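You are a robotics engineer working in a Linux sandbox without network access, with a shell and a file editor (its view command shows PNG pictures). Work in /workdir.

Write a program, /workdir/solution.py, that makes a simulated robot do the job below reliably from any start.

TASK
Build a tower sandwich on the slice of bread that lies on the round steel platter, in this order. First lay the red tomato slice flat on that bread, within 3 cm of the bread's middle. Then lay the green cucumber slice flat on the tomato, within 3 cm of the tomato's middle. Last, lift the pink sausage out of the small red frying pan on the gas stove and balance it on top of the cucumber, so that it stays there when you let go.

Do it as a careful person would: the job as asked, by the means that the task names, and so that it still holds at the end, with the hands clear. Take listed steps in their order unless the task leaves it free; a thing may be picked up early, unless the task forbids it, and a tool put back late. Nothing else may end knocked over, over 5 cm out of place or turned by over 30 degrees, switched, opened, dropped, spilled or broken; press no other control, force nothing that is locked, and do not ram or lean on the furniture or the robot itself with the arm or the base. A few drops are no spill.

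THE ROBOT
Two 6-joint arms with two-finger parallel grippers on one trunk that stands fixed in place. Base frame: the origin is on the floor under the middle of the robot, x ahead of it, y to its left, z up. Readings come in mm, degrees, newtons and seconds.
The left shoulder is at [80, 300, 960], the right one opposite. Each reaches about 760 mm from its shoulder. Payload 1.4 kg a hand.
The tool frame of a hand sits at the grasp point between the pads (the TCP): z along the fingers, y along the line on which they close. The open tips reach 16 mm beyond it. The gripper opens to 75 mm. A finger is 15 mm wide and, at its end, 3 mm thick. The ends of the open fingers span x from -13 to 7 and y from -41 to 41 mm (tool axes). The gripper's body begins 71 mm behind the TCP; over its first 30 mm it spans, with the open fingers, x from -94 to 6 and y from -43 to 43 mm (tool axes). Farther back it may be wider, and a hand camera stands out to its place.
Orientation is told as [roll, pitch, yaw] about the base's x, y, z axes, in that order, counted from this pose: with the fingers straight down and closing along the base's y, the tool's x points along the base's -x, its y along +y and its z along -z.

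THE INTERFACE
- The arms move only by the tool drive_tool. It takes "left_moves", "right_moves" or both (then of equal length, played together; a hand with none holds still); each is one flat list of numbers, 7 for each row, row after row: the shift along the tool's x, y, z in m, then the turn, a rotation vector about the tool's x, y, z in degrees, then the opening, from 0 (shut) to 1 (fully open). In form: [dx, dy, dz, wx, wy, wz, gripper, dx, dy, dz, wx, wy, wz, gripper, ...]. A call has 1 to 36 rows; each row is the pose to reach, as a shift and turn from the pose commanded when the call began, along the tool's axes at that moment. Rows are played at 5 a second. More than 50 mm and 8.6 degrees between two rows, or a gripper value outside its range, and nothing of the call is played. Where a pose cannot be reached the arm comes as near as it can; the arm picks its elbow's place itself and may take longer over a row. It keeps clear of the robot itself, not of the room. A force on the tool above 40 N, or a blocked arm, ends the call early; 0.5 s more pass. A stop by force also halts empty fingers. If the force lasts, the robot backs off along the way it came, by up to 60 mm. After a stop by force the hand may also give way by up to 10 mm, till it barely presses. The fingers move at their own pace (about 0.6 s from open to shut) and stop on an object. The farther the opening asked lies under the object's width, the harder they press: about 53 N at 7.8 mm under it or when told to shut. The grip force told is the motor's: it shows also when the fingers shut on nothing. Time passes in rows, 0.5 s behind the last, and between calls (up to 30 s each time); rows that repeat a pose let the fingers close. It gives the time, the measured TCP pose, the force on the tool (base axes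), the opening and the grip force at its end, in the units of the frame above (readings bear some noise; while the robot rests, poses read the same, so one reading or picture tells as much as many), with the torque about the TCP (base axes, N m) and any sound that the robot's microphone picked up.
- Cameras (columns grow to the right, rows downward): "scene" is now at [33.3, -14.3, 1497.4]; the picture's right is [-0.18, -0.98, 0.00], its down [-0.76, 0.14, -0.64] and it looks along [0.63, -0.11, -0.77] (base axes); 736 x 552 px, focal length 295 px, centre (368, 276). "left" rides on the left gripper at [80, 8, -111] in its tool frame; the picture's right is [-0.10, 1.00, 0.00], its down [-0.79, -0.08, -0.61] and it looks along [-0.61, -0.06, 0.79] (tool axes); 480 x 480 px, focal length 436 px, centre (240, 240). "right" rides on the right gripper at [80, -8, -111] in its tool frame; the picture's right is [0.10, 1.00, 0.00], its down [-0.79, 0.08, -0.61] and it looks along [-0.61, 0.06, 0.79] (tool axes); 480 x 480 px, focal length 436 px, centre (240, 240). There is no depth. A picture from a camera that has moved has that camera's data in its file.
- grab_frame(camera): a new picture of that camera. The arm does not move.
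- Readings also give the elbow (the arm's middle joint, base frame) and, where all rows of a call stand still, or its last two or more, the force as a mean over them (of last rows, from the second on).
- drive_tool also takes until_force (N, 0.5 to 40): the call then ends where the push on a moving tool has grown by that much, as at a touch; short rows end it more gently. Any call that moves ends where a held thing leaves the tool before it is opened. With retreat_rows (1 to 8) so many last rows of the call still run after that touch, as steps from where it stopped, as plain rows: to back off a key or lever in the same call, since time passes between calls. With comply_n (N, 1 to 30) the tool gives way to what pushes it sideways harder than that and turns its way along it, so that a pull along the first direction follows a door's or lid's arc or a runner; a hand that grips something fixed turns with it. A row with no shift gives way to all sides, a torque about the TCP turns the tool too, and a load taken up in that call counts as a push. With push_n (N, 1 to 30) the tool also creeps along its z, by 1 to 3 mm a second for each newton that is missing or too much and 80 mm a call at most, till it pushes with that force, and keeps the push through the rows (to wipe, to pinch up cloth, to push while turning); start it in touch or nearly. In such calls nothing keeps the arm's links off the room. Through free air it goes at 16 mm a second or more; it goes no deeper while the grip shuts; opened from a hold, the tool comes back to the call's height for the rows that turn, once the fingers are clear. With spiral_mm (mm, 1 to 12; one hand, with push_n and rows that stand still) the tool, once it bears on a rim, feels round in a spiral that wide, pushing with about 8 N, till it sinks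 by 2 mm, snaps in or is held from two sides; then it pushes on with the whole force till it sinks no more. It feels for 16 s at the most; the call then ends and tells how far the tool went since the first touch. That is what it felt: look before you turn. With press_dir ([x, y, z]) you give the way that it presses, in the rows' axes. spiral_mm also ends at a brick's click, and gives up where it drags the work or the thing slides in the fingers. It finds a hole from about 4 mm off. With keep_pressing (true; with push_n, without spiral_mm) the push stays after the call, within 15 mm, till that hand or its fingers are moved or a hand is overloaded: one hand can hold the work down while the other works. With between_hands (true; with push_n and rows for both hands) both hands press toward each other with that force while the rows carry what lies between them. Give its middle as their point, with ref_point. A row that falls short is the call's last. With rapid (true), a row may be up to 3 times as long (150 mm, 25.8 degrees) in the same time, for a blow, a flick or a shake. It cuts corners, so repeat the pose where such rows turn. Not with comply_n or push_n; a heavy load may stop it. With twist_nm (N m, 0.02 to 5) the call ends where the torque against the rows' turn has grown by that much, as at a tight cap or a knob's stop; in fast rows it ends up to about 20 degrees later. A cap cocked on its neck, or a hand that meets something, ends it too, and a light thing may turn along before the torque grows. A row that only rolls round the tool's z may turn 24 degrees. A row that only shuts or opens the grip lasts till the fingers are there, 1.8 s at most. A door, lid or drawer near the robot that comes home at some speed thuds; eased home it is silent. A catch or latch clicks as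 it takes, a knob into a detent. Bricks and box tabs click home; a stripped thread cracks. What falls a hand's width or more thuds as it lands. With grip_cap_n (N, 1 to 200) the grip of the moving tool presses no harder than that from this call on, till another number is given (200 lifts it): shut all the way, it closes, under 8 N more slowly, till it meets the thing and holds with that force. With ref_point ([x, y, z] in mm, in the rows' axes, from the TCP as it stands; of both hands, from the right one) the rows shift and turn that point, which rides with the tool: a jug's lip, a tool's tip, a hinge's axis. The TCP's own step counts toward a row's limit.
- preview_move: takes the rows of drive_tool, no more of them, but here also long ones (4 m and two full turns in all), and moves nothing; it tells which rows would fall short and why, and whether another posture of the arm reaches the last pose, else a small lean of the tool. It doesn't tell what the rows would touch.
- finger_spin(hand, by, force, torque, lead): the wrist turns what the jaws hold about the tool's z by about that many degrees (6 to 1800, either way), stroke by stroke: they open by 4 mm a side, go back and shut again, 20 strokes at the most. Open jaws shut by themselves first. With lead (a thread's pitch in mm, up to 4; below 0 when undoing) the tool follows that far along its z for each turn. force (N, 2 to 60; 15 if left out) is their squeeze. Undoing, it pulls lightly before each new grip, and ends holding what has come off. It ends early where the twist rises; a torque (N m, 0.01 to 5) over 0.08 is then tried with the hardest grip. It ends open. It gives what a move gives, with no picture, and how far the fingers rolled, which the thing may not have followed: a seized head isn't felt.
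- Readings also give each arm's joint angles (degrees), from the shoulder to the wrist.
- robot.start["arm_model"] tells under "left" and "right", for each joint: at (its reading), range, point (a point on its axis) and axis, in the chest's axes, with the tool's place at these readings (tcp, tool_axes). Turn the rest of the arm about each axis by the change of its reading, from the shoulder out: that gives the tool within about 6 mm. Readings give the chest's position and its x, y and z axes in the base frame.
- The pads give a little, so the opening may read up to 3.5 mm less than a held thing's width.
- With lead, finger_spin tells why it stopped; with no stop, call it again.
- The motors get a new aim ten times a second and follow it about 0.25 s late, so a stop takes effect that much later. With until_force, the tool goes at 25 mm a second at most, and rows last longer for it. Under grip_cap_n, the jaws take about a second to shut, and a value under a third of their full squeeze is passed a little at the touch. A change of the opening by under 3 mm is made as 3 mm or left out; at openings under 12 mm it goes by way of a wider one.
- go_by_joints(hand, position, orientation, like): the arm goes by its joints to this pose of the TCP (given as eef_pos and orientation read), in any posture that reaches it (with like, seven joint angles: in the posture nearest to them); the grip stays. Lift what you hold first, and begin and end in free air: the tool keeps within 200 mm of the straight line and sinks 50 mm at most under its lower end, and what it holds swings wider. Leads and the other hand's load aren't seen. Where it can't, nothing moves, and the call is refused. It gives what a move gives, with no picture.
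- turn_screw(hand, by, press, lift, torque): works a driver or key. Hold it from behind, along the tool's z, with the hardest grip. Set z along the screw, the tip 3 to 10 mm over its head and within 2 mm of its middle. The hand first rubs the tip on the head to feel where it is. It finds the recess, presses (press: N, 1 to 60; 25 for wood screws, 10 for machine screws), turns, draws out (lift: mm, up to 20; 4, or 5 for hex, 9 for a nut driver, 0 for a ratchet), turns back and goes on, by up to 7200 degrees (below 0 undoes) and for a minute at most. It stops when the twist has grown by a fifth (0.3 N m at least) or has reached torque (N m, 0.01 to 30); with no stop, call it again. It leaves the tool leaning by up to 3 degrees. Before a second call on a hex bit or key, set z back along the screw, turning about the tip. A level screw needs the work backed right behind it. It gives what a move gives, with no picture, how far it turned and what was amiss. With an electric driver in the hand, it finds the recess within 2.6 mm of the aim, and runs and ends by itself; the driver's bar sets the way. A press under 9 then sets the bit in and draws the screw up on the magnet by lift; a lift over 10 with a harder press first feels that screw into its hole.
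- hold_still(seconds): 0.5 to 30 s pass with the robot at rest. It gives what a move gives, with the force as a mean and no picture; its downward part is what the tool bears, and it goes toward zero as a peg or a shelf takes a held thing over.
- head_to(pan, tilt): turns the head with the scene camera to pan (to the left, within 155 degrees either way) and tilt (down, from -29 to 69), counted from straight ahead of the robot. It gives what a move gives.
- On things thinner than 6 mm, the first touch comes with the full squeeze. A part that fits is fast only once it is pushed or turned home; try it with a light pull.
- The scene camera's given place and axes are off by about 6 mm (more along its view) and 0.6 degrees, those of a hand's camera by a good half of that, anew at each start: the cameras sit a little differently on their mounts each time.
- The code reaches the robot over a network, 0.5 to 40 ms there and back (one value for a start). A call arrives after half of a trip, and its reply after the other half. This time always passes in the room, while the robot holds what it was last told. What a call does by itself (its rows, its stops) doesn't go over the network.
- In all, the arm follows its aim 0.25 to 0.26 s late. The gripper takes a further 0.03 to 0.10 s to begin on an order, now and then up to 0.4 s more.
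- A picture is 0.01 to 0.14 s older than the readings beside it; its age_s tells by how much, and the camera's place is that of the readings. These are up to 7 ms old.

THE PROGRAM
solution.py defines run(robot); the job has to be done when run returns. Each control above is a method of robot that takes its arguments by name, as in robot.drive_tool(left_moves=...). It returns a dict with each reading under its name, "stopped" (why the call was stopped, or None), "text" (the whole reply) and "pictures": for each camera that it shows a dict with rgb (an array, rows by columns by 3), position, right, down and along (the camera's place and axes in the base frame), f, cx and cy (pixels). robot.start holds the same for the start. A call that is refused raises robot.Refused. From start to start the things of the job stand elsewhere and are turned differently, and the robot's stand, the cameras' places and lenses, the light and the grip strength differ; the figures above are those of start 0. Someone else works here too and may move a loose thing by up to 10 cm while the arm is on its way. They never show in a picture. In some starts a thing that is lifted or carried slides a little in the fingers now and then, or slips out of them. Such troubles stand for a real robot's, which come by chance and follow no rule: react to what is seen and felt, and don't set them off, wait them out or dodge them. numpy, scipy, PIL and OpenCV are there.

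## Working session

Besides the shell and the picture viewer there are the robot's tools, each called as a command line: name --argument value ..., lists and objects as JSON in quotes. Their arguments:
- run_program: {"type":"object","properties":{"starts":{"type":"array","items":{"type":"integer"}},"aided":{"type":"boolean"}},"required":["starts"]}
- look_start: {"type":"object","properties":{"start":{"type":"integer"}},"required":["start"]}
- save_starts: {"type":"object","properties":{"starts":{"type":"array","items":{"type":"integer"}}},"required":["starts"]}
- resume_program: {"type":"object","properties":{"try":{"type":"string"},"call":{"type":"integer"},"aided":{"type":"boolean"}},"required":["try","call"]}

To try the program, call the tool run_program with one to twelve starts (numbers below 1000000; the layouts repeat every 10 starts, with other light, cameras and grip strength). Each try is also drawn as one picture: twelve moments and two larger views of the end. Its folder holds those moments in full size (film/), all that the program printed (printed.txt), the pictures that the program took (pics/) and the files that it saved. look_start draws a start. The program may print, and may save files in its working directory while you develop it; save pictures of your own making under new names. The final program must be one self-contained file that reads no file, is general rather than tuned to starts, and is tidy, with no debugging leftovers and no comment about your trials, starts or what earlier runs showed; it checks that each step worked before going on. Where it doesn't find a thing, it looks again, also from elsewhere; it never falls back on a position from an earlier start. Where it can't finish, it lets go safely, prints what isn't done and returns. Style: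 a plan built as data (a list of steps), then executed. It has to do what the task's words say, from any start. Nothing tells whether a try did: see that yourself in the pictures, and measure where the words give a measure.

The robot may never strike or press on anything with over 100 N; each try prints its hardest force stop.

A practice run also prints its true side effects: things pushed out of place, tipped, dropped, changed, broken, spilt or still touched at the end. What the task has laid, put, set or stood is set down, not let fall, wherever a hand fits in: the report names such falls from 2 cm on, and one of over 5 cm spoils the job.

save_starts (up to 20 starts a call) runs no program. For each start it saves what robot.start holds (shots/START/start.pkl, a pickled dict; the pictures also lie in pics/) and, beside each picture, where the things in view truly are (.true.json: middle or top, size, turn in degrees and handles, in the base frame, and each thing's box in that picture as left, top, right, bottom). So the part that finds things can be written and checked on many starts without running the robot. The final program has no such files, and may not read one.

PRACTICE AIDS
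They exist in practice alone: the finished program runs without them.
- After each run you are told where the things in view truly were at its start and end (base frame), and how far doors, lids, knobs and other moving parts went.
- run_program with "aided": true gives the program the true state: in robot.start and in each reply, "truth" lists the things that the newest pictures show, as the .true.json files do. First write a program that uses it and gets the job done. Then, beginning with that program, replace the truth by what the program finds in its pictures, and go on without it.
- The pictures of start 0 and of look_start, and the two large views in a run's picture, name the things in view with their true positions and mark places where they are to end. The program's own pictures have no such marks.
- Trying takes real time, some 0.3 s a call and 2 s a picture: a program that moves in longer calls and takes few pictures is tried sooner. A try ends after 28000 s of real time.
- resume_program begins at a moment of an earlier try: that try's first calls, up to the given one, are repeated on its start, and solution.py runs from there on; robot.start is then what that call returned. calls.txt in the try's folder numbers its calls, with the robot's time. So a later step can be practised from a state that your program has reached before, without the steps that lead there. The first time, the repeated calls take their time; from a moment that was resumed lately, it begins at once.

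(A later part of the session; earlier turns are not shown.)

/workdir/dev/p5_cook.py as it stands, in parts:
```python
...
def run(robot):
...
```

View /workdir/view/a.png

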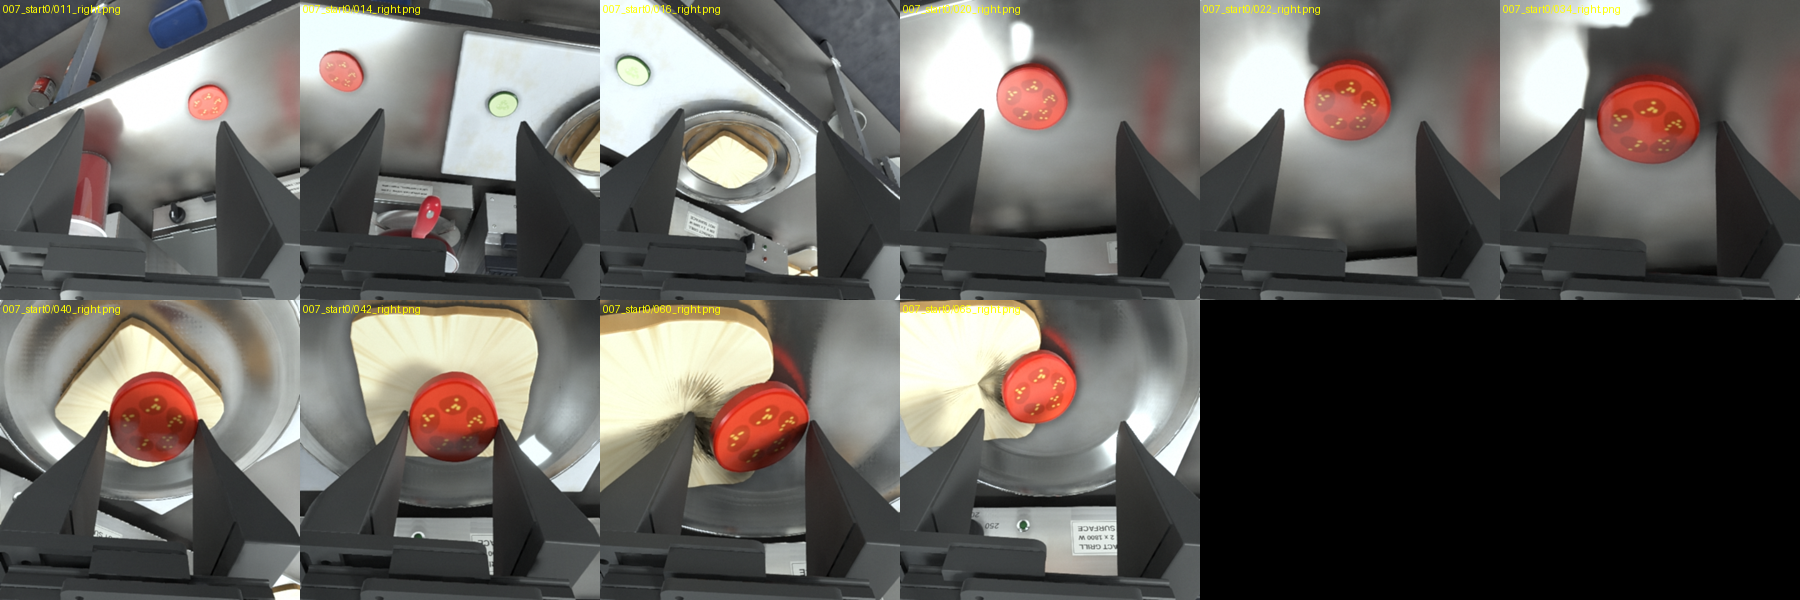

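```bash
cd /workdir; grep -n "" runs/007_start2/debug.txt | cut -c1-150 | awk 'NR>8' | grep -v "PATH\|VIEW\|recognise [bsj]" | head -125 | cut -d: -f2- | sed 's/  */ /g'
```

```text
GRIP [ 355. -470.3 823.3 -30. 0. 0. ]
 #6 t17 at [ 344.8 -456.4 888.9 -30.2 0.4 0.1] lag [-0.9 -0.7 1.5] w 75.0 F [-3.7, 2.1, -1.2] 0.0
#7 pic right
sight tomato slice [ 359.9 -491.1 806.7] y-13 m0.94 err[-3.1 -3.1 2.7]
GRIP [ 359.9 -491.1 818.7 -32.5 0. 0. ]
 #8 t19 at [ 359.4 -489.4 853.1 -32.3 -0.1 0. ] lag [-0.5 1.7 2.4] w 75.0 F [-2.9, 2.4, 0.3] 0.1
#9 pic right
sight tomato slice [ 358.7 -492.9 806.8] y9 m1.00 err[-4.3 -4.9 2.8]
 #10 t19 at [ 361.9 -494.7 838. -32.7 0.6 0. ] lag [ 2.7 -0.1 5.6] w 75.0 F [-3.1, 3.1, 1.0] 0.0
 #11 t20 at [ 360.3 -494.1 834.5 -32.8 0.6 0. ] lag [ 3. -0.6 5.1] w 75.0 F [0.0, 0.5, 1.8] 0.0
 #12 t21 at [ 358.6 -493.2 831.1 -32.8 0.5 0. ] lag [ 2.3 -0.4 4.7] w 75.0 F [0.7, 0.4, 0.6] 0.0
 #13 t22 at [ 359.1 -493.3 828.7 -32.8 0.6 0. ] lag [ 2.7 -0.7 5.3] w 75.0 F [0.1, -0.3, 0.9] 0.0
 #14 t22 at [ 358.7 -493.2 825. -32.8 0.5 0. ] lag [ 2.6 -0.8 4.6] w 75.0 F [1.4, -0.6, 1.8] 0.0
 #15 t23 at [ 359. -493.5 823. -32.8 0.6 0. ] lag [ 2.9 -1.3 5.6] w 75.0 F [-0.4, 0.1, 1.6] 0.1
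 #16 t24 at [ 358.8 -492.9 819.4 -32.7 0.7 0. ] lag [ 2.8 -1.1 5. ] w 75.0 F [0.7, -0.3, 1.5] 0.0
 #17 t24 at [ 358.9 -493.1 817.2 -32.8 0.7 0. ] lag [ 3. -1.3 5.8] w 75.0 F [0.7, 0.1, 3.6] 0.1
 #18 t25 at [ 359.1 -492.9 817.1 -32.7 0.7 0. ] lag [ 3.3 -1.2 8.7] w 75.0 F [1.1, -0.7, 4.5] 0.2
 #19 t26 at [ 359. -493.1 816.8 -32.8 0.7 -0.1] lag [ 3.5 -1.4 11.4] w 75.0 F [1.4, 0.0, 6.8] 0.1
 #20 t27 at [ 358.8 -492.8 817.6 -32.8 0.6 -0.1] lag [ 2.9 -1. 3.2] w 75.0 F [0.5, 0.0, 1.6] 0.1
TOUCH [ 358.8 -492.8 817.6 -32.8 0.6 -0.1] off [ 0.1 0.1 -1.2 -0.3 0.6 -0.1]
#21 pic right
 #22 t30 at [ 358. -493.1 817.3 -32.7 0.6 -0.1] lag [ 2.1 -1.3 2.9] w 48.8 F [-0.3, 0.9, 1.2] 4.1
 #23 t31 at [ 353.7 -490.1 845.9 -32.7 -0.7 -0.1] lag [-2.2 1.7 -6.5] w 48.6 F [0.3, 0.9, -1.4] 3.5
#24 !! stopped in row 26 (right hand): the held thing left the tool; the commanded pose is now the measured one []
drive TROUBLE the right arm stopped short (stopped in row 26 (right hand): the held thing left the tool; the commanded pose is now the measured one
 #25 t40 at [348.6 -25.1 907.1 42.4 1. 0.3] lag [-0.1 0. 0. ] w 11.1 F [1.9, 1.7, 0.4] 0.1
 #26 t43 at [ 265.3 -180.4 1019.5 30.1 0.2 0. ] lag [ 2. 2.1 -0.5] w 0.0 F [3.4, 2.5, 1.6] 9.4
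 #27 t47 at [ 69. -534.2 1020.2 -87.6 0.1 -0.3] lag [1. 0.7 0.2] w 0.0 F [1.4, 3.8, -2.2] 9.4
#29 pic scene
recognise tomato slice [370.2 -48.3 811.3] y18 m0.69 err[ 6.2 16.7 -23.7]
recognise cucumber slice [ 317.4 -206.3 810.1] y-10 m1.00 err[-2.6 13.7 -6.9]
 #30 t50 at [ 69.5 -534.5 1020.3 -87.6 0.2 -0.1] lag [1.5 0.4 0.3] w 75.0 F [0.3, 0.9, -0.7] 0.0
 #32 t60 at [348.3 -57.9 887.9 43.8 5.2 0. ] lag [-0.6 -0.1 2.2] w 75.0 F [-3.6, -2.9, -0.3] 0.1
#33 pic right
sight tomato slice [368.9 -62.9 832.7] y28 m0.75 err[ 4.9 2.1 -2.3]
sight bread [370.9 -25.3 829.2] y178 m0.61 err[2.9 1.7 5.2]
 #34 t61 at [348.3 -57.9 887.9 43.8 5.2 0. ] lag [-0.6 -0.1 2.2] w 75.0 F [-1.9, -2.9, -0.5] 0.1
GRIP [368.9 -62.9 844.7 57.5 0. 0. ]
 #35 t63 at [352.3 -70.5 910.1 57.5 0.4 0.2] lag [-1.6 1.1 1.3] w 75.0 F [-3.6, -2.4, -0.4] 0.0
#36 pic right
sight tomato slice [367.3 -65.4 837.8] y8 m0.92 err[ 3.3 -0.4 2.8]
GRIP [367.3 -65.4 849.8 57.3 0. 0. ]
 #37 t65 at [363.8 -64.9 884.2 57.6 -0. 0.4] lag [-3.5 0.5 2.4] w 75.0 F [-4.7, -2.9, -0.6] 0.1
#38 pic right
sight tomato slice [367.8 -65.7 838.1] y18 m0.94 err[ 3.8 -0.7 3.1]
 #39 t66 at [371. -63. 868.3 57.3 0.8 -0.4] lag [-0.3 3.2 4.6] w 75.0 F [1.4, 1.7, 1.5] 0.0
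 #40 t66 at [368.5 -65.8 862.4 57.2 0.3 -0.2] lag [-0.9 2.1 1.7] w 75.0 F [0.4, 1.1, 2.1] 0.0
 #41 t67 at [368.6 -65.5 861. 57.2 0.4 -0.3] lag [-0.4 2.4 3.3] w 75.0 F [1.4, 0.6, 0.2] 0.0
 #42 t68 at [369. -65.4 859.2 57.2 0.7 -0.3] lag [0.4 2.6 4.5] w 75.0 F [0.7, 1.2, 1.1] 0.0
 #43 t69 at [368.1 -65.4 856. 57.3 0.7 -0.4] lag [0.2 2.8 4.3] w 75.0 F [0.5, 1.2, 1.4] 0.0
 #44 t69 at [367.8 -65.7 853. 57.3 0.7 -0.3] lag [0.1 2.8 4.3] w 75.0 F [-1.7, -1.1, 0.6] 0.1
 #45 t70 at [367.8 -66.1 850.3 57.2 0.7 -0.3] lag [0.1 2.4 4.6] w 75.0 F [-2.8, 0.2, 1.5] 0.2
 #46 t71 at [368.5 -65.2 847.9 57.2 0.9 -0.4] lag [0.7 3.1 5.2] w 75.0 F [-0.6, -0.5, 0.3] 0.1
 #47 t72 at [368. -65.5 845.7 57.3 0.9 -0.4] lag [0.6 3.1 6. ] w 75.0 F [0.0, 0.0, 3.9] 0.0
 #48 t72 at [368.3 -65.4 843.9 57.2 1. -0.5] lag [1. 3.4 7.2] w 75.0 F [-0.1, 0.2, 1.8] 0.0
 #49 t73 at [368.1 -65.6 842.1 57.2 1.1 -0.5] lag [1.1 3.4 8.4] w 75.0 F [0.4, -0.5, 2.4] 0.1
 #50 t74 at [368. -65.5 840.1 57.2 1.2 -0.5] lag [1.2 3.6 9.4] w 75.0 F [-0.4, 0.8, 4.7] 0.1
 #51 t74 at [368.2 -65.8 839.4 57.2 1.2 -0.5] lag [ 1.5 3.5 11.7] w 75.0 F [-0.2, -0.1, 4.5] 0.1
 #52 t75 at [368.1 -66.1 838. 57.2 1.2 -0.5] lag [ 1.6 3.2 13.3] w 75.0 F [1.5, 1.9, 5.6] 0.1
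 #53 t76 at [368. -65.9 837.6 57.2 1.2 -0.5] lag [ 1.6 3.2 15.9] w 75.0 F [0.7, 0.7, 7.1] 0.1
 #54 t76 at [367.9 -65.6 837.1 57.2 1.2 -0.5] lag [ 1.6 3.4 18.4] w 75.0 F [1.6, 1.8, 8.4] 0.0
 #55 t77 at [367.4 -66.5 837.8 57.2 1.1 -0.5] lag [ 0.9 2.7 10.1] w 75.0 F [-0.6, -0.1, 3.0] 0.0
TOUCH [367.4 -66.5 837.8 57.2 1.1 -0.5] off [ -0.4 -0.8 -12.3 -0.2 1.1 -0.5]
#56 pic right
 #57 t81 at [364.9 -65.6 838. 57. 0.9 0.2] lag [-1.6 3.6 10.3] w 47.9 F [-2.1, -0.8, 3.8] 5.1
 #58 t82 at [364.9 -65.6 837.9 57. 0.9 0.2] lag [-1.6 3.6 10.2] w 47.9 F [-1.7, -0.7, 4.0] 5.8
 #59 t84 at [364.5 -64.5 839.1 57. 1. 0.3] lag [-2. 4.7 11.4] w 59.8 F [0.8, 1.4, 0.7] 0.1
 #60 t85 at [362.2 -69.2 846. 57. -0.5 0.4] lag [-4.2 -0. -6.7] w 59.8 F [-0.5, -0.3, -1.5] 0.3
 #61 t89 at [ 263. -182. 1016.2 30.6 -0.7 -0.3] lag [-0.3 0.5 -3.8] w 59.8 F [0.2, 0.2, -1.7] 0.0
 #62 t93 at [ 69.1 -533.9 1020.9 -87.6 0.4 -0.2] lag [1.1 1. 0.9] w 59.8 F [0.8, 1.3, 0.4] 0.0
#64 pic scene
recognise tomato slice [371.7 -54.8 811.3] y-5 m0.75 err[ 7.7 12.2 -22.7]
recognise cucumber slice [ 317.4 -206.3 810. ] y-1 m1.00 err[-2.6 13.7 -7. ]
 #65 t96 at [ 69. -534.1 1020.3 -87.6 0.1 -0.1] lag [1. 0.8 0.3] w 74.8 F [1.2, 2.0, -2.1] 0.0
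GRIP [371.7 -54.8 823.3 98.2 0. 0. ]
 #67 t106 at [364. -72.9 888.7 98. -0.1 0.3] lag [-2. -1.8 1.3] w 74.8 F [-3.8, -2.5, 0.0] 0.1
#68 pic right
sight tomato slice [367.9 -61.3 833.7] y50 m0.92 err[ 3.9 5.7 -0.3]
GRIP [367.9 -61.3 845.7 97.8 0. 0. ]
 #69 t107 at [366.5 -63.7 879.1 98.3 -0.1 0.3] lag [-1.4 -2.4 1.4] w 74.8 F [-3.3, -2.8, -1.3] 0.1
#70 pic right
sight tomato slice [367.6 -61.8 836.5] y0 m1.00 err[3.6 5.2 2.5]
 #71 t108 at [371.6 -57.4 868.6 97.4 0.7 -1.1] lag [2.6 2.1 5.5] w 74.8 F [-0.8, -0.5, 1.8] 0.0
 #72 t108 at [367.6 -61.4 861.5 97.4 0.2 -0.5] lag [1. 0.7 1.4] w 74.8 F [2.7, 2.0, 1.8] 0.1
 #73 t109 at [367.6 -61.5 859. 97.4 0.3 -0.5] lag [1. 0.9 1.9] w 74.8 F [1.3, 1.5, 0.8] 0.0
 #74 t110 at [367.4 -61.9 857.1 97.4 0.4 -0.6] lag [0.8 0.7 3. ] w 74.8 F [1.5, 0.9, 0.5] 0.1
 #75 t111 at [367.5 -61.3 855.6 97.4 0.5 -0.8] lag [0.8 1.2 4.5] w 74.8 F [0.4, 0.4, 0.5] 0.0
 #76 t111 at [368.1 -61.3 853. 97.3 0.6 -0.9] lag [1.3 1.6 4.9] w 74.8 F [0.9, 1.0, 2.0] 0.0
 #77 t112 at [368.3 -61.2 850.4 97.3 0.6 -0.9] lag [1.9 2. 5.3] w 74.8 F [-0.4, 0.5, 1.4] 0.1
 #78 t113 at [367.6 -61.8 847.4 97.3 0.6 -1. ] lag [1.6 1.8 5.3] w 74.8 F [-0.1, -0.1, 2.0] 0.1
 #79 t114 at [367.9 -61.2 846.3 97.3 0.6 -1. ] lag [1.9 2.4 7.2] w 74.8 F [-0.7, 0.5, 1.7] 0.0
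 #80 t114 at [368.4 -61.7 844.5 97.3 0.7 -1.1] lag [2.6 2.2 8.4] w 74.8 F [-0.2, -0.3, 2.4] 0.0
 #81 t115 at [368.4 -61.3 842.9 97.3 0.7 -1.2] lag [3. 2.7 9.8] w 74.8 F [0.0, 0.4, 3.6] 0.0
 #82 t116 at [368.7 -61.7 841.1 97.3 0.7 -1.4] lag [ 3.8 2.6 11. ] w 74.8 F [1.4, 0.8, 4.9] 0.0
 #83 t116 at [368.3 -61.7 839.8 97.3 0.7 -1.5] lag [ 4.1 2.7 12.7] w 74.8 F [1.6, 1.3, 7.2] 0.0
 #84 t117 at [368.2 -61.5 839.1 97.3 0.7 -1.6] lag [ 4.4 3. 15. ] w 74.8 F [0.9, 0.6, 6.6] 0.1
 #85 t118 at [368.2 -61.6 838.7 97.4 0.7 -1.7] lag [ 4.8 3.1 17.6] w 74.8 F [1.5, 1.4, 8.6] 0.1
 #86 t119 at [367.9 -61.9 839.4 97.3 0.6 -1.6] lag [3.7 2.5 9.3] w 74.8 F [0.1, -0.8, 4.1] 0.1
TOUCH [367.9 -61.9 839.4 97.3 0.6 -1.6] off [ 0.3 -0.1 -9.1 -0.5 0.6 -1.6]
#87 pic right
 #88 t122 at [367.4 -62.8 839.7 97.3 0.4 -1.4] lag [3.2 1.6 9.6] w 52.4 F [-2.9, -2.0, 3.9] 2.9
 #89 t124 at [362.9 -66.7 860.3 97.3 -0.8 0.5] lag [-1.1 -2.2 -7.8] w 47.8 F [0.9, -0.3, -1.1] 4.6
 #90 t127 at [344.8 -13. 907. 44.3 0.7 -1.2] lag [0.7 0.5 2.2] w 47.8 F [-1.1, -2.2, -0.2] 4.9
#91 pic right
sight bread [366.9 -29.1 824.1] y92 m0.58 err[4.9 3.9 0.1]
OVER [366.6 -28.9 841.1 41.4 0.4 -1.4] load [ 0. 0. 12.]
 #92 t129 at [365.4 -25.3 878.1 41.4 1.3 -1.4] lag [-0.6 3.1 5. ] w 47.8 F [-1.1, 0.3, 1.6] 4.6
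#93 pic right
sight bread [367.9 -30.4 823.9] y92 m0.56 err[ 5.9 2.6 -0.1]
OVER [367.7 -30.3 840.9 41.4 0.4 -1.4] load [ 0. 0. 12.]
 #94 t130 at [367.2 -30.4 856.2 41.4 0.3 -1.5] lag [-0.9 2.7 4.3] w 47.8 F [2.1, 2.3, 1.7] 4.8
 #95 t130 at [366.9 -30.6 853.7 41.4 0.3 -1.5] lag [-1.3 2.3 4.8] w 47.8 F [-1.9, -0.8, 0.8] 5.0
 #96 t131 at [368.3 -29.7 850.2 41.4 0.3 -1.5] lag [-0.3 2.9 4.3] w 47.8 F [-0.6, -1.2, 1.6] 5.3
 #97 t132 at [368.5 -29.9 848.5 41.4 0.5 -1.5] lag [0.3 3. 5.6] w 47.8 F [-2.3, -1.8, 2.3] 5.0
 #98 t132 at [367.6 -30.3 846.1 41.4 0.3 -1.4] lag [-0.1 2.8 6.2] w 47.8 F [-2.9, -2.1, 2.6] 5.5
 #99 t133 at [368.4 -30.1 844.7 41.4 0.3 -1.4] lag [0.7 3. 7.8] w 47.8 F [0.5, 1.2, 1.7] 4.7
 #100 t134 at [368.3 -29.6 843.7 41.4 0.4 -1.4] lag [1. 3.6 9.8] w 47.8 F [-1.4, 0.2, 2.2] 5.2
 #101 t134 at [368.6 -29.6 842.4 41.4 0.5 -1.4] lag [ 1.7 4.1 11.5] w 47.8 F [0.6, 1.3, 4.6] 5.0
 #102 t135 at [368.4 -29.6 841.1 41.4 0.6 -1.4] lag [ 2. 4.5 13.2] w 47.8 F [3.0, 3.1, 5.0] 4.6
 #103 t136 at [368.1 -29.6 839.9 41.4 0.6 -1.4] lag [ 2.1 5. 15. ] w 47.8 F [4.6, 4.4, 7.4] 4.5
 #104 t137 at [368.1 -29.8 839.5 41.4 0.6 -1.4] lag [ 2.3 5.2 17.6] w 47.8 F [4.0, 4.0, 8.0] 5.1
 #105 t137 at [368.1 -30. 839. 41.5 1. -1.4] lag [ 2.5 5.4 20.1] w 47.8 F [3.7, 4.8, 9.0] 5.0
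 #106 t138 at [367.8 -30.3 839.9 41.5 0.8 -1.4] lag [ 1.8 4.2 12. ] w 47.8 F [-1.8, -0.1, 4.0] 4.8
TOUCH [367.8 -30.3 839.9 41.5 0.8 -1.4] off [ 0.1 -0. -1. 0.1 0.4 0. ]
 #107 t140 at [368. -29.7 842.2 41.5 1. -1.4] lag [ 2. 4.8 14.3] w 61.7 F [0.3, 0.0, 0.8] 0.1
```

```bash
cd /workdir; awk '/#107 /{f=1} f' runs/007_start2/debug.txt | sed 's/  */ /g' | grep -v "^ #\|PATH\|VIEW\|recognise [jt]" | cut -c1-110 | grep -v "pic " | head -60; awk '/GRIP.* -4[0-9]\.[0-9] +[0-9]+\. +-?[0-9]+\. *\]/{f=1} f' runs/007_start2/debug.txt | sed 's/  */ /g' | awk '/sight sausage/{g=1} g' | cut -c1-120 | head -52
```

```text
sight tomato slice [367. -31.2 837.1] y-9 m1.00 err[3. 1.8 3.1]
sight bread [363.1 -29.6 826.4] y4 m0.69 err[5.1 4.4 2.4]
recognise bread [352.6 -15.7 829.2] y94 m1.00 err[-5.4 18.3 5.2]
recognise cucumber slice [ 317.5 -206.3 810.1] y-10 m1.00 err[-2.5 13.7 -6.9]
recognise sausage [ 636.7 -333. 902.2] y140 m1.00 err[-1.3 15. -0.8]
GRIP [ 317.5 -206.3 823.1 20. 0. 0. ]
sight cucumber slice [ 323.3 -221.1 815.5] y16 m1.00 err[ 3.3 -1.1 -1.5]
GRIP [ 323.3 -221.1 828.5 16.7 0. 0. ]
sight cucumber slice [ 323.2 -222.6 815.4] y17 m0.97 err[ 3.2 -2.6 -1.6]
TOUCH [ 323.5 -223.2 830. 16.6 0.6 -0.1] off [ 0.3 -0.6 1.6 -0.1 0.6 -0.1]
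sight tomato slice [367. -32.2 836.6] y7 m0.61 err[3. 0.8 2.6]
OVER [366.9 -32.3 856.6 41.1 0.6 -0.2] load [ 0. 0. 13.]
sight tomato slice [368.4 -33.3 836.3] y39 m0.69 err[ 4.4 -0.3 2.3]
OVER [366.2 -31.9 859. 41.1 0.6 -0.2] load [-0.6 -2.4 15.7]
TOUCH [367.5 -31.6 842.3 41.1 2.7 -1.9] off [ 1.3 0.3 -16.7 0. 2.1 -1.7]
sight cucumber slice [373.9 -36.2 834.3] y-25 m0.94 err[2.9 1.8 3.3]
sight tomato slice None
sight bread None
recognise bread [323.3 28.4 829. ] y13 m0.58 err[-9.7 23.4 2. ]
recognise cucumber slice [377. -18.2 810.1] y10 m0.92 err[ 6. 19.8 -20.9]
recognise sausage [ 636.7 -333. 902.2] y140 m1.00 err[-1.3 15. -0.8]
sight cucumber slice [374.8 -35. 831.6] y102 m1.00 err[3.8 3. 0.6]
sight tomato slice None
sight bread None
GRIP [374.8 -35. 844.6 40.1 0. 0. ]
sight cucumber slice [373.8 -38.7 835.9] y5 m0.94 err[ 2.8 -0.7 4.9]
GRIP [373.8 -38.7 848.9 39.8 0. 0. ]
sight cucumber slice [374.4 -38.4 834.9] y9 m0.92 err[ 3.4 -0.4 3.9]
TOUCH [374.5 -38.5 842.9 39.6 0.8 0. ] off [ 0.1 -0.1 -5. -0.2 0.8 0. ]
sight tomato slice [383.2 -73.9 839.1] y-16 m0.50 err[-6.8 -2.9 17.1]
OVER [383.2 -74. 859.1 107. 0.5 0. ] load [ 0. 0. 13.]
sight tomato slice [393.3 -69.3 832.7] y22 m0.58 err[ 3.3 1.7 10.7]
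OVER [390.7 -75.1 854.1 107. 0.5 0. ] load [-4.6 -4.2 14.5]
TOUCH [390.6 -75.9 843. 106.9 1. -1.1] off [ -0.1 -0.8 -11.1 -0.1 0.5 -1.1]
sight cucumber slice [391.1 -69.7 822.2] y-4 m0.75 err[ 3.1 9.3 -6.8]
sight tomato slice None
sight bread None
recognise bread [328.4 24.4 829. ] y3 m0.67 err[-7.6 24.4 3. ]
recognise cucumber slice [396.8 -63.9 809.9] y19 m0.94 err[ 8.8 15.1 -19.1]
recognise sausage [ 636.7 -333. 902.2] y140 m1.00 err[-1.3 15. -0.8]
sight cucumber slice [397.9 -75.5 819.8] y3 m0.72 err[ 9.9 3.5 -9.2]
sight tomato slice None
sight bread None
GRIP [397.9 -75.5 832.8 123.6 0. 0. ]
sight cucumber slice [385.8 -68.3 818.8] y-3 m0.86 err[ -2.2 10.7 -10.2]
GRIP [385.8 -68.3 831.8 115.4 0. 0. ]
sight cucumber slice [389.2 -69.5 823.9] y-9 m0.92 err[ 1.2 9.5 -5.1]
TOUCH [389.3 -69.7 836.1 115.4 0.1 -0.5] off [ 0.1 -0.2 -0.8 0. 0.1 -0.5]
recognise bread [328.2 24.9 829. ] y3 m0.64 err[-7.8 23.9 2. ]
recognise cucumber slice [395.8 -65.5 809.9] y19 m0.94 err[ 8.8 14.5 -19.1]
recognise sausage [ 636.7 -333. 902.2] y140 m1.00 err[-1.3 15. -0.8]
sight cucumber slice [396.8 -77. 819.8] y12 m0.69 err[ 9.8 3. -9.2]
sight tomato slice None
sight bread None
GRIP [396.8 -77. 832.8 63.5 0. 0. ]
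sight cucumber slice [392. -76. 825.4] y-5 m1.00 err[ 5. 4. -3.6]
GRIP [391.4 -76.4 839. 34. 6. 0. ]
sight cucumber slice [393.6 -79.5 826.5] y43 m0.94 err[ 6.6 0.5 -2.5]
TOUCH [393.7 -79.7 851.2 33.5 6.6 -0.2] off [ 0.6 0.1 11.1 -0.5 0.6 -0.2]
recognise bread [328.5 25.3 829. ] y2 m0.64 err[-7.5 24.3 2. ]
sight sausage [ 635.7 -352.5 905.6] y138 m1.00 err[-2.3 -4.5 2.6]
 #295 t396 at [ 632.8 -349.5 934.8 -42.2 42.7 0.2] lag [0.1 2.7 8.6] w 48.3 F [1.1, 0.9, 2.5] 0.1
 #296 t397 at [ 633.2 -349.8 931.7 -42.3 42.7 0.2] lag [1.6 1.6 8.5] w 48.3 F [0.6, 0.6, 1.3] 0.1
 #297 t398 at [ 631.1 -349.8 922.7 -42.2 42.3 -0.1] lag [0.7 0.7 2.5] w 48.3 F [10.0, 0.8, 2.7] 0.0
 #298 t399 at [ 631.1 -348.8 920.4 -42.2 42.2 -0.2] lag [0.7 0.8 3.2] w 48.3 F [2.9, 0.7, 1.9] 0.1
 #299 t399 at [ 631.2 -348.7 916.7 -42.2 42.2 -0.2] lag [0.9 0.6 2.5] w 48.3 F [3.6, 0.3, 0.7] 0.1
 #300 t400 at [ 631.4 -348.3 914.9 -42.1 42.3 -0.1] lag [1.1 0.8 3.7] w 48.3 F [3.0, -0.2, 2.4] 0.0
 #301 t401 at [ 630.6 -348.5 910.8 -42.2 42.2 -0.3] lag [0.5 0.6 2.6] w 48.3 F [4.6, 0.6, 3.1] 0.2
 #302 t402 at [ 631.4 -348.1 910.6 -42.1 42.4 -0.2] lag [1. 0.9 5.4] w 48.3 F [5.1, -0.4, 1.5] 0.0
 #303 t402 at [ 632.1 -348.5 910.5 -42.2 42.7 -0.1] lag [1.9 0.6 8.3] w 48.3 F [2.5, 0.2, 3.1] 0.3
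 #304 t403 at [ 631.7 -348.1 910.9 -42.1 42.6 -0.1] lag [ 1.6 1. -0.3] w 48.3 F [-5.8, -0.6, -1.9] 0.1
TOUCH [ 631.7 -348.1 910.9 -42.1 42.6 -0.1] off [ 0.6 0.2 -1.8 0. 0.6 -0.1]
#305 pic right
 #306 t405 at [ 630.1 -348. 910.7 -42.3 42.4 -0.4] lag [ 0. 1.1 -0.5] w 26.2 F [-1.7, 0.1, -0.8] 0.1
 #307 t406 at [ 630.2 -348. 910.9 -42.3 42.4 -0.3] lag [0.1 1.1 2.7] w 26.2 F [7.1, -0.1, 2.0] 0.0
 #308 t407 at [ 630.8 -347.6 910.4 -42.3 42.5 -0.3] lag [0.8 1.5 5.2] w 26.2 F [-1.5, 0.9, 1.0] 0.2
 #309 t408 at [ 631.4 -348.5 910.5 -42.3 42.8 0. ] lag [1.8 0.9 8.3] w 26.2 F [5.0, 0.5, 3.8] 0.2
 #310 t408 at [ 631.9 -348.7 910.2 -42.4 43.2 0.1] lag [ 3.1 0.4 11. ] w 26.2 F [5.6, 0.4, 3.7] 0.0
 #311 t409 at [ 631.9 -348.8 910. -42.5 43.7 0.3] lag [ 4.2 -0.2 13.8] w 26.4 F [3.9, 0.4, 5.0] 0.5
 #312 t410 at [ 631.5 -348.8 909.9 -42.5 44. 0.5] lag [ 4.9 -0.6 16.7] w 26.4 F [5.2, 0.4, 5.5] 0.4
 #313 t410 at [ 631.5 -348.9 909.6 -42.7 44.4 0.5] lag [ 5.7 -1.2 19.4] w 26.4 F [3.5, 0.4, 5.6] 0.9
 #314 t411 at [ 631.7 -349.5 909.7 -42.8 44.8 0.6] lag [ 6.8 -2.3 22.5] w 26.4 F [2.6, 0.3, 5.4] 0.5
 #315 t412 at [ 631.1 -348. 910.2 -42.4 44.2 0.6] lag [ 4.5 0.2 14. ] w 26.2 F [-11.3, -0.7, -2.1] 0.2
TOUCH [ 631.1 -348. 910.2 -42.4 44.2 0.6] off [ 1. 0. -0.5 -0.1 1.8 0.9]
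 #316 t414 at [ 631.1 -349.5 909.8 -42.4 44.1 0.6] lag [ 4.5 -1.3 13.6] w 12.9 F [-1.6, -0.2, 1.2] 4.4
 #317 t417 at [ 616.6 -338.7 940.7 -41.9 41.3 -0.9] lag [ 0.7 -0.5 -10. ] w 10.4 F [5.6, 0.4, 0.3] 5.4
VIEW [ 351.6 -103.2 899.7 32.8 44.1 0.6]
PATH 21 zmax 976.0
 #318 t423 at [ 351.9 -105.4 899.3 32.4 43.7 0.4] lag [ 0.3 -2.2 -0.4] w 10.4 F [0.9, 0.4, 1.3] 5.3
#319 pic right
sight cucumber slice [398.8 -80.1 828.5] y-24 m0.89 err[ 9.8 4.9 -0.5]
OVER [392.8 -77.8 847.1 -21. 44.1 0.6] load [-0.4 0. 8.9]
PATH 13 zmax 899.0
 #320 t427 at [377.5 -74.5 895.3 -20.8 43.9 0.4] lag [-0.9 -1.7 -0.3] w 10.4 F [-1.7, -2.7, -1.0] 4.5
#321 pic right
sight cucumber slice [391.9 -86.5 830.8] y52 m0.61 err[ 2.9 -1.5 1.8]
OVER [394.6 -85.2 850.5 -21. 44.1 0.6] load [ 6.5 -2.2 3.7]
 #322 t428 at [396.1 -82.6 870.4 -21. 44.8 0.9] lag [0.6 1.1 3.6] w 10.4 F [-2.3, -0.7, 1.8] 4.0
 #323 t428 at [394.7 -84.5 867.1 -20.9 44.6 0.8] lag [0.1 0.9 3.3] w 10.4 F [-1.0, 1.1, 0.0] 5.1
 #324 t429 at [394.4 -85.1 864.5 -21. 44.6 0.9] lag [-0.1 0.8 3.7] w 10.4 F [-1.5, -1.4, 2.3] 4.8
 #325 t430 at [394.5 -85.2 861.3 -21. 44.6 0.9] lag [-0.1 0.8 3.5] w 10.4 F [-0.1, 0.1, 1.7] 4.5
 #326 t431 at [394.8 -85. 859. -21. 44.6 0.9] lag [0.1 1. 4.2] w 10.4 F [-1.0, 1.1, 1.5] 4.6
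 #327 t431 at [395. -84.7 855.7 -21. 44.6 1. ] lag [0.4 1.5 3.9] w 10.4 F [-0.5, 0.4, 2.4] 5.0
 #328 t432 at [394.9 -85. 852.9 -21. 44.6 1. ] lag [0.5 1.5 4.1] w 10.4 F [-1.7, 1.5, 1.1] 4.6
 #329 t433 at [395.8 -84.3 851.4 -21. 44.8 1.3] lag [1.6 2.3 5.6] w 10.4 F [-1.0, 0.3, 2.4] 5.2
 #330 t433 at [396.9 -83.4 850.7 -21. 45. 1.7] lag [3.3 3.7 7.9] w 10.4 F [-0.2, -0.2, 2.6] 5.1
 #331 t434 at [397.8 -83. 849.6 -21.1 45.4 2.2] lag [5.6 5.2 9.8] w 10.4 F [0.0, 0.1, 4.3] 5.4
 #332 t435 at [398.7 -83.2 848.5 -21.1 46. 2.6] lag [ 8.4 6.3 11.7] w 10.4 F [0.8, 1.6, 5.0] 5.4
 #333 t436 at [399.8 -83.9 848.1 -21.4 46.6 3. ] lag [11.9 6.7 14.3] w 10.4 F [2.5, 3.8, 4.0] 5.4
 #334 t436 at [400.4 -83.5 847.4 -21.4 47.3 3.5] lag [15.6 7.9 16.6] w 10.4 F [2.2, 1.8, 5.3] 5.9
 #335 t437 at [399.2 -85.4 848.7 -21.4 46.6 2.7] lag [8.9 4.1 8.9] w 10.4 F [-0.5, -1.5, 1.6] 5.4
TOUCH [399.2 -85.4 848.7 -21.4 46.6 2.7] off [ 4.6 -0.2 -1.8 -0.3 2.5 2.1]
```

```bash
cd /workdir/dev; cat > pics.py <<'E'
# usage: pics.py run_dir out cols size n1 n2 ...   (call numbers as in debug.txt; a-b = range)
import sys,pickle,numpy as np
from PIL import Image,ImageDraw
def get(run,sel):
    L=pickle.load(open(f'/workdir/runs/{run}/log.pkl','rb'))[1:]; out=[]
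    for r in L:
        if r['call']=='grab_frame' and any(a<=r['n']<=b for a,b in sel):
            for c,p in r['pictures'].items(): out.append((f"{run[-9:]} #{r['n']}",p['rgb']))
    return out
def sheet(items,cols,size,out='/workdir/view/a.png'):
    S=Image.new('RGB',(size*cols,size*((len(items)+cols-1)//cols)))
    for k,(t,a) in enumerate(items):
        im=Image.fromarray(a); im=im.resize((size,size*im.height//im.width)); ImageDraw.Draw(im).text((3,3),t,fill=(255,255,0)); S.paste(im,(k%cols*size,k//cols*size))
    S.save(out)
if __name__=='__main__':
    sel=[(int(x.split('-')[0]),int(x.split('-')[-1])) for x in sys.argv[4:]]
    sheet(get(sys.argv[1],sel),int(sys.argv[2]),int(sys.argv[3]))
E
python3 pics.py 007_start2 5 360 130-142 290-337; grep -n "w [0-9.]* F" ../runs/007_start2/debug.txt | awk '/#13[0-6] /' | sed 's/  */ /g'
```

```text
195: #130 t170 at [ 323.8 -222.8 829.4 16.6 0.6 -0.1] lag [3.6 1.6 9.8] w 68.7 F [1.6, 1.3, 7.2] 0.0
196: #131 t171 at [ 323.5 -223.2 830. 16.6 0.6 -0.1] lag [2.7 1.5 1.4] w 68.7 F [0.2, 1.8, 0.9] 0.0
199: #133 t175 at [ 323.5 -223.5 829.8 16.5 0.6 -0.2] lag [2.7 1.2 1.2] w 39.6 F [1.8, 0.7, 0.8] 4.2
200: #134 t177 at [ 317.9 -224.8 859.3 16.6 -0.7 -0.1] lag [-3. 0.1 -4.3] w 39.6 F [0.5, 0.2, -3.1] 4.9
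203: #135 t180 at [349.4 -36. 915.4 41.4 0.9 0. ] lag [-0. -0.4 2.4] w 39.6 F [-4.4, -3.6, -1.3] 4.6
```

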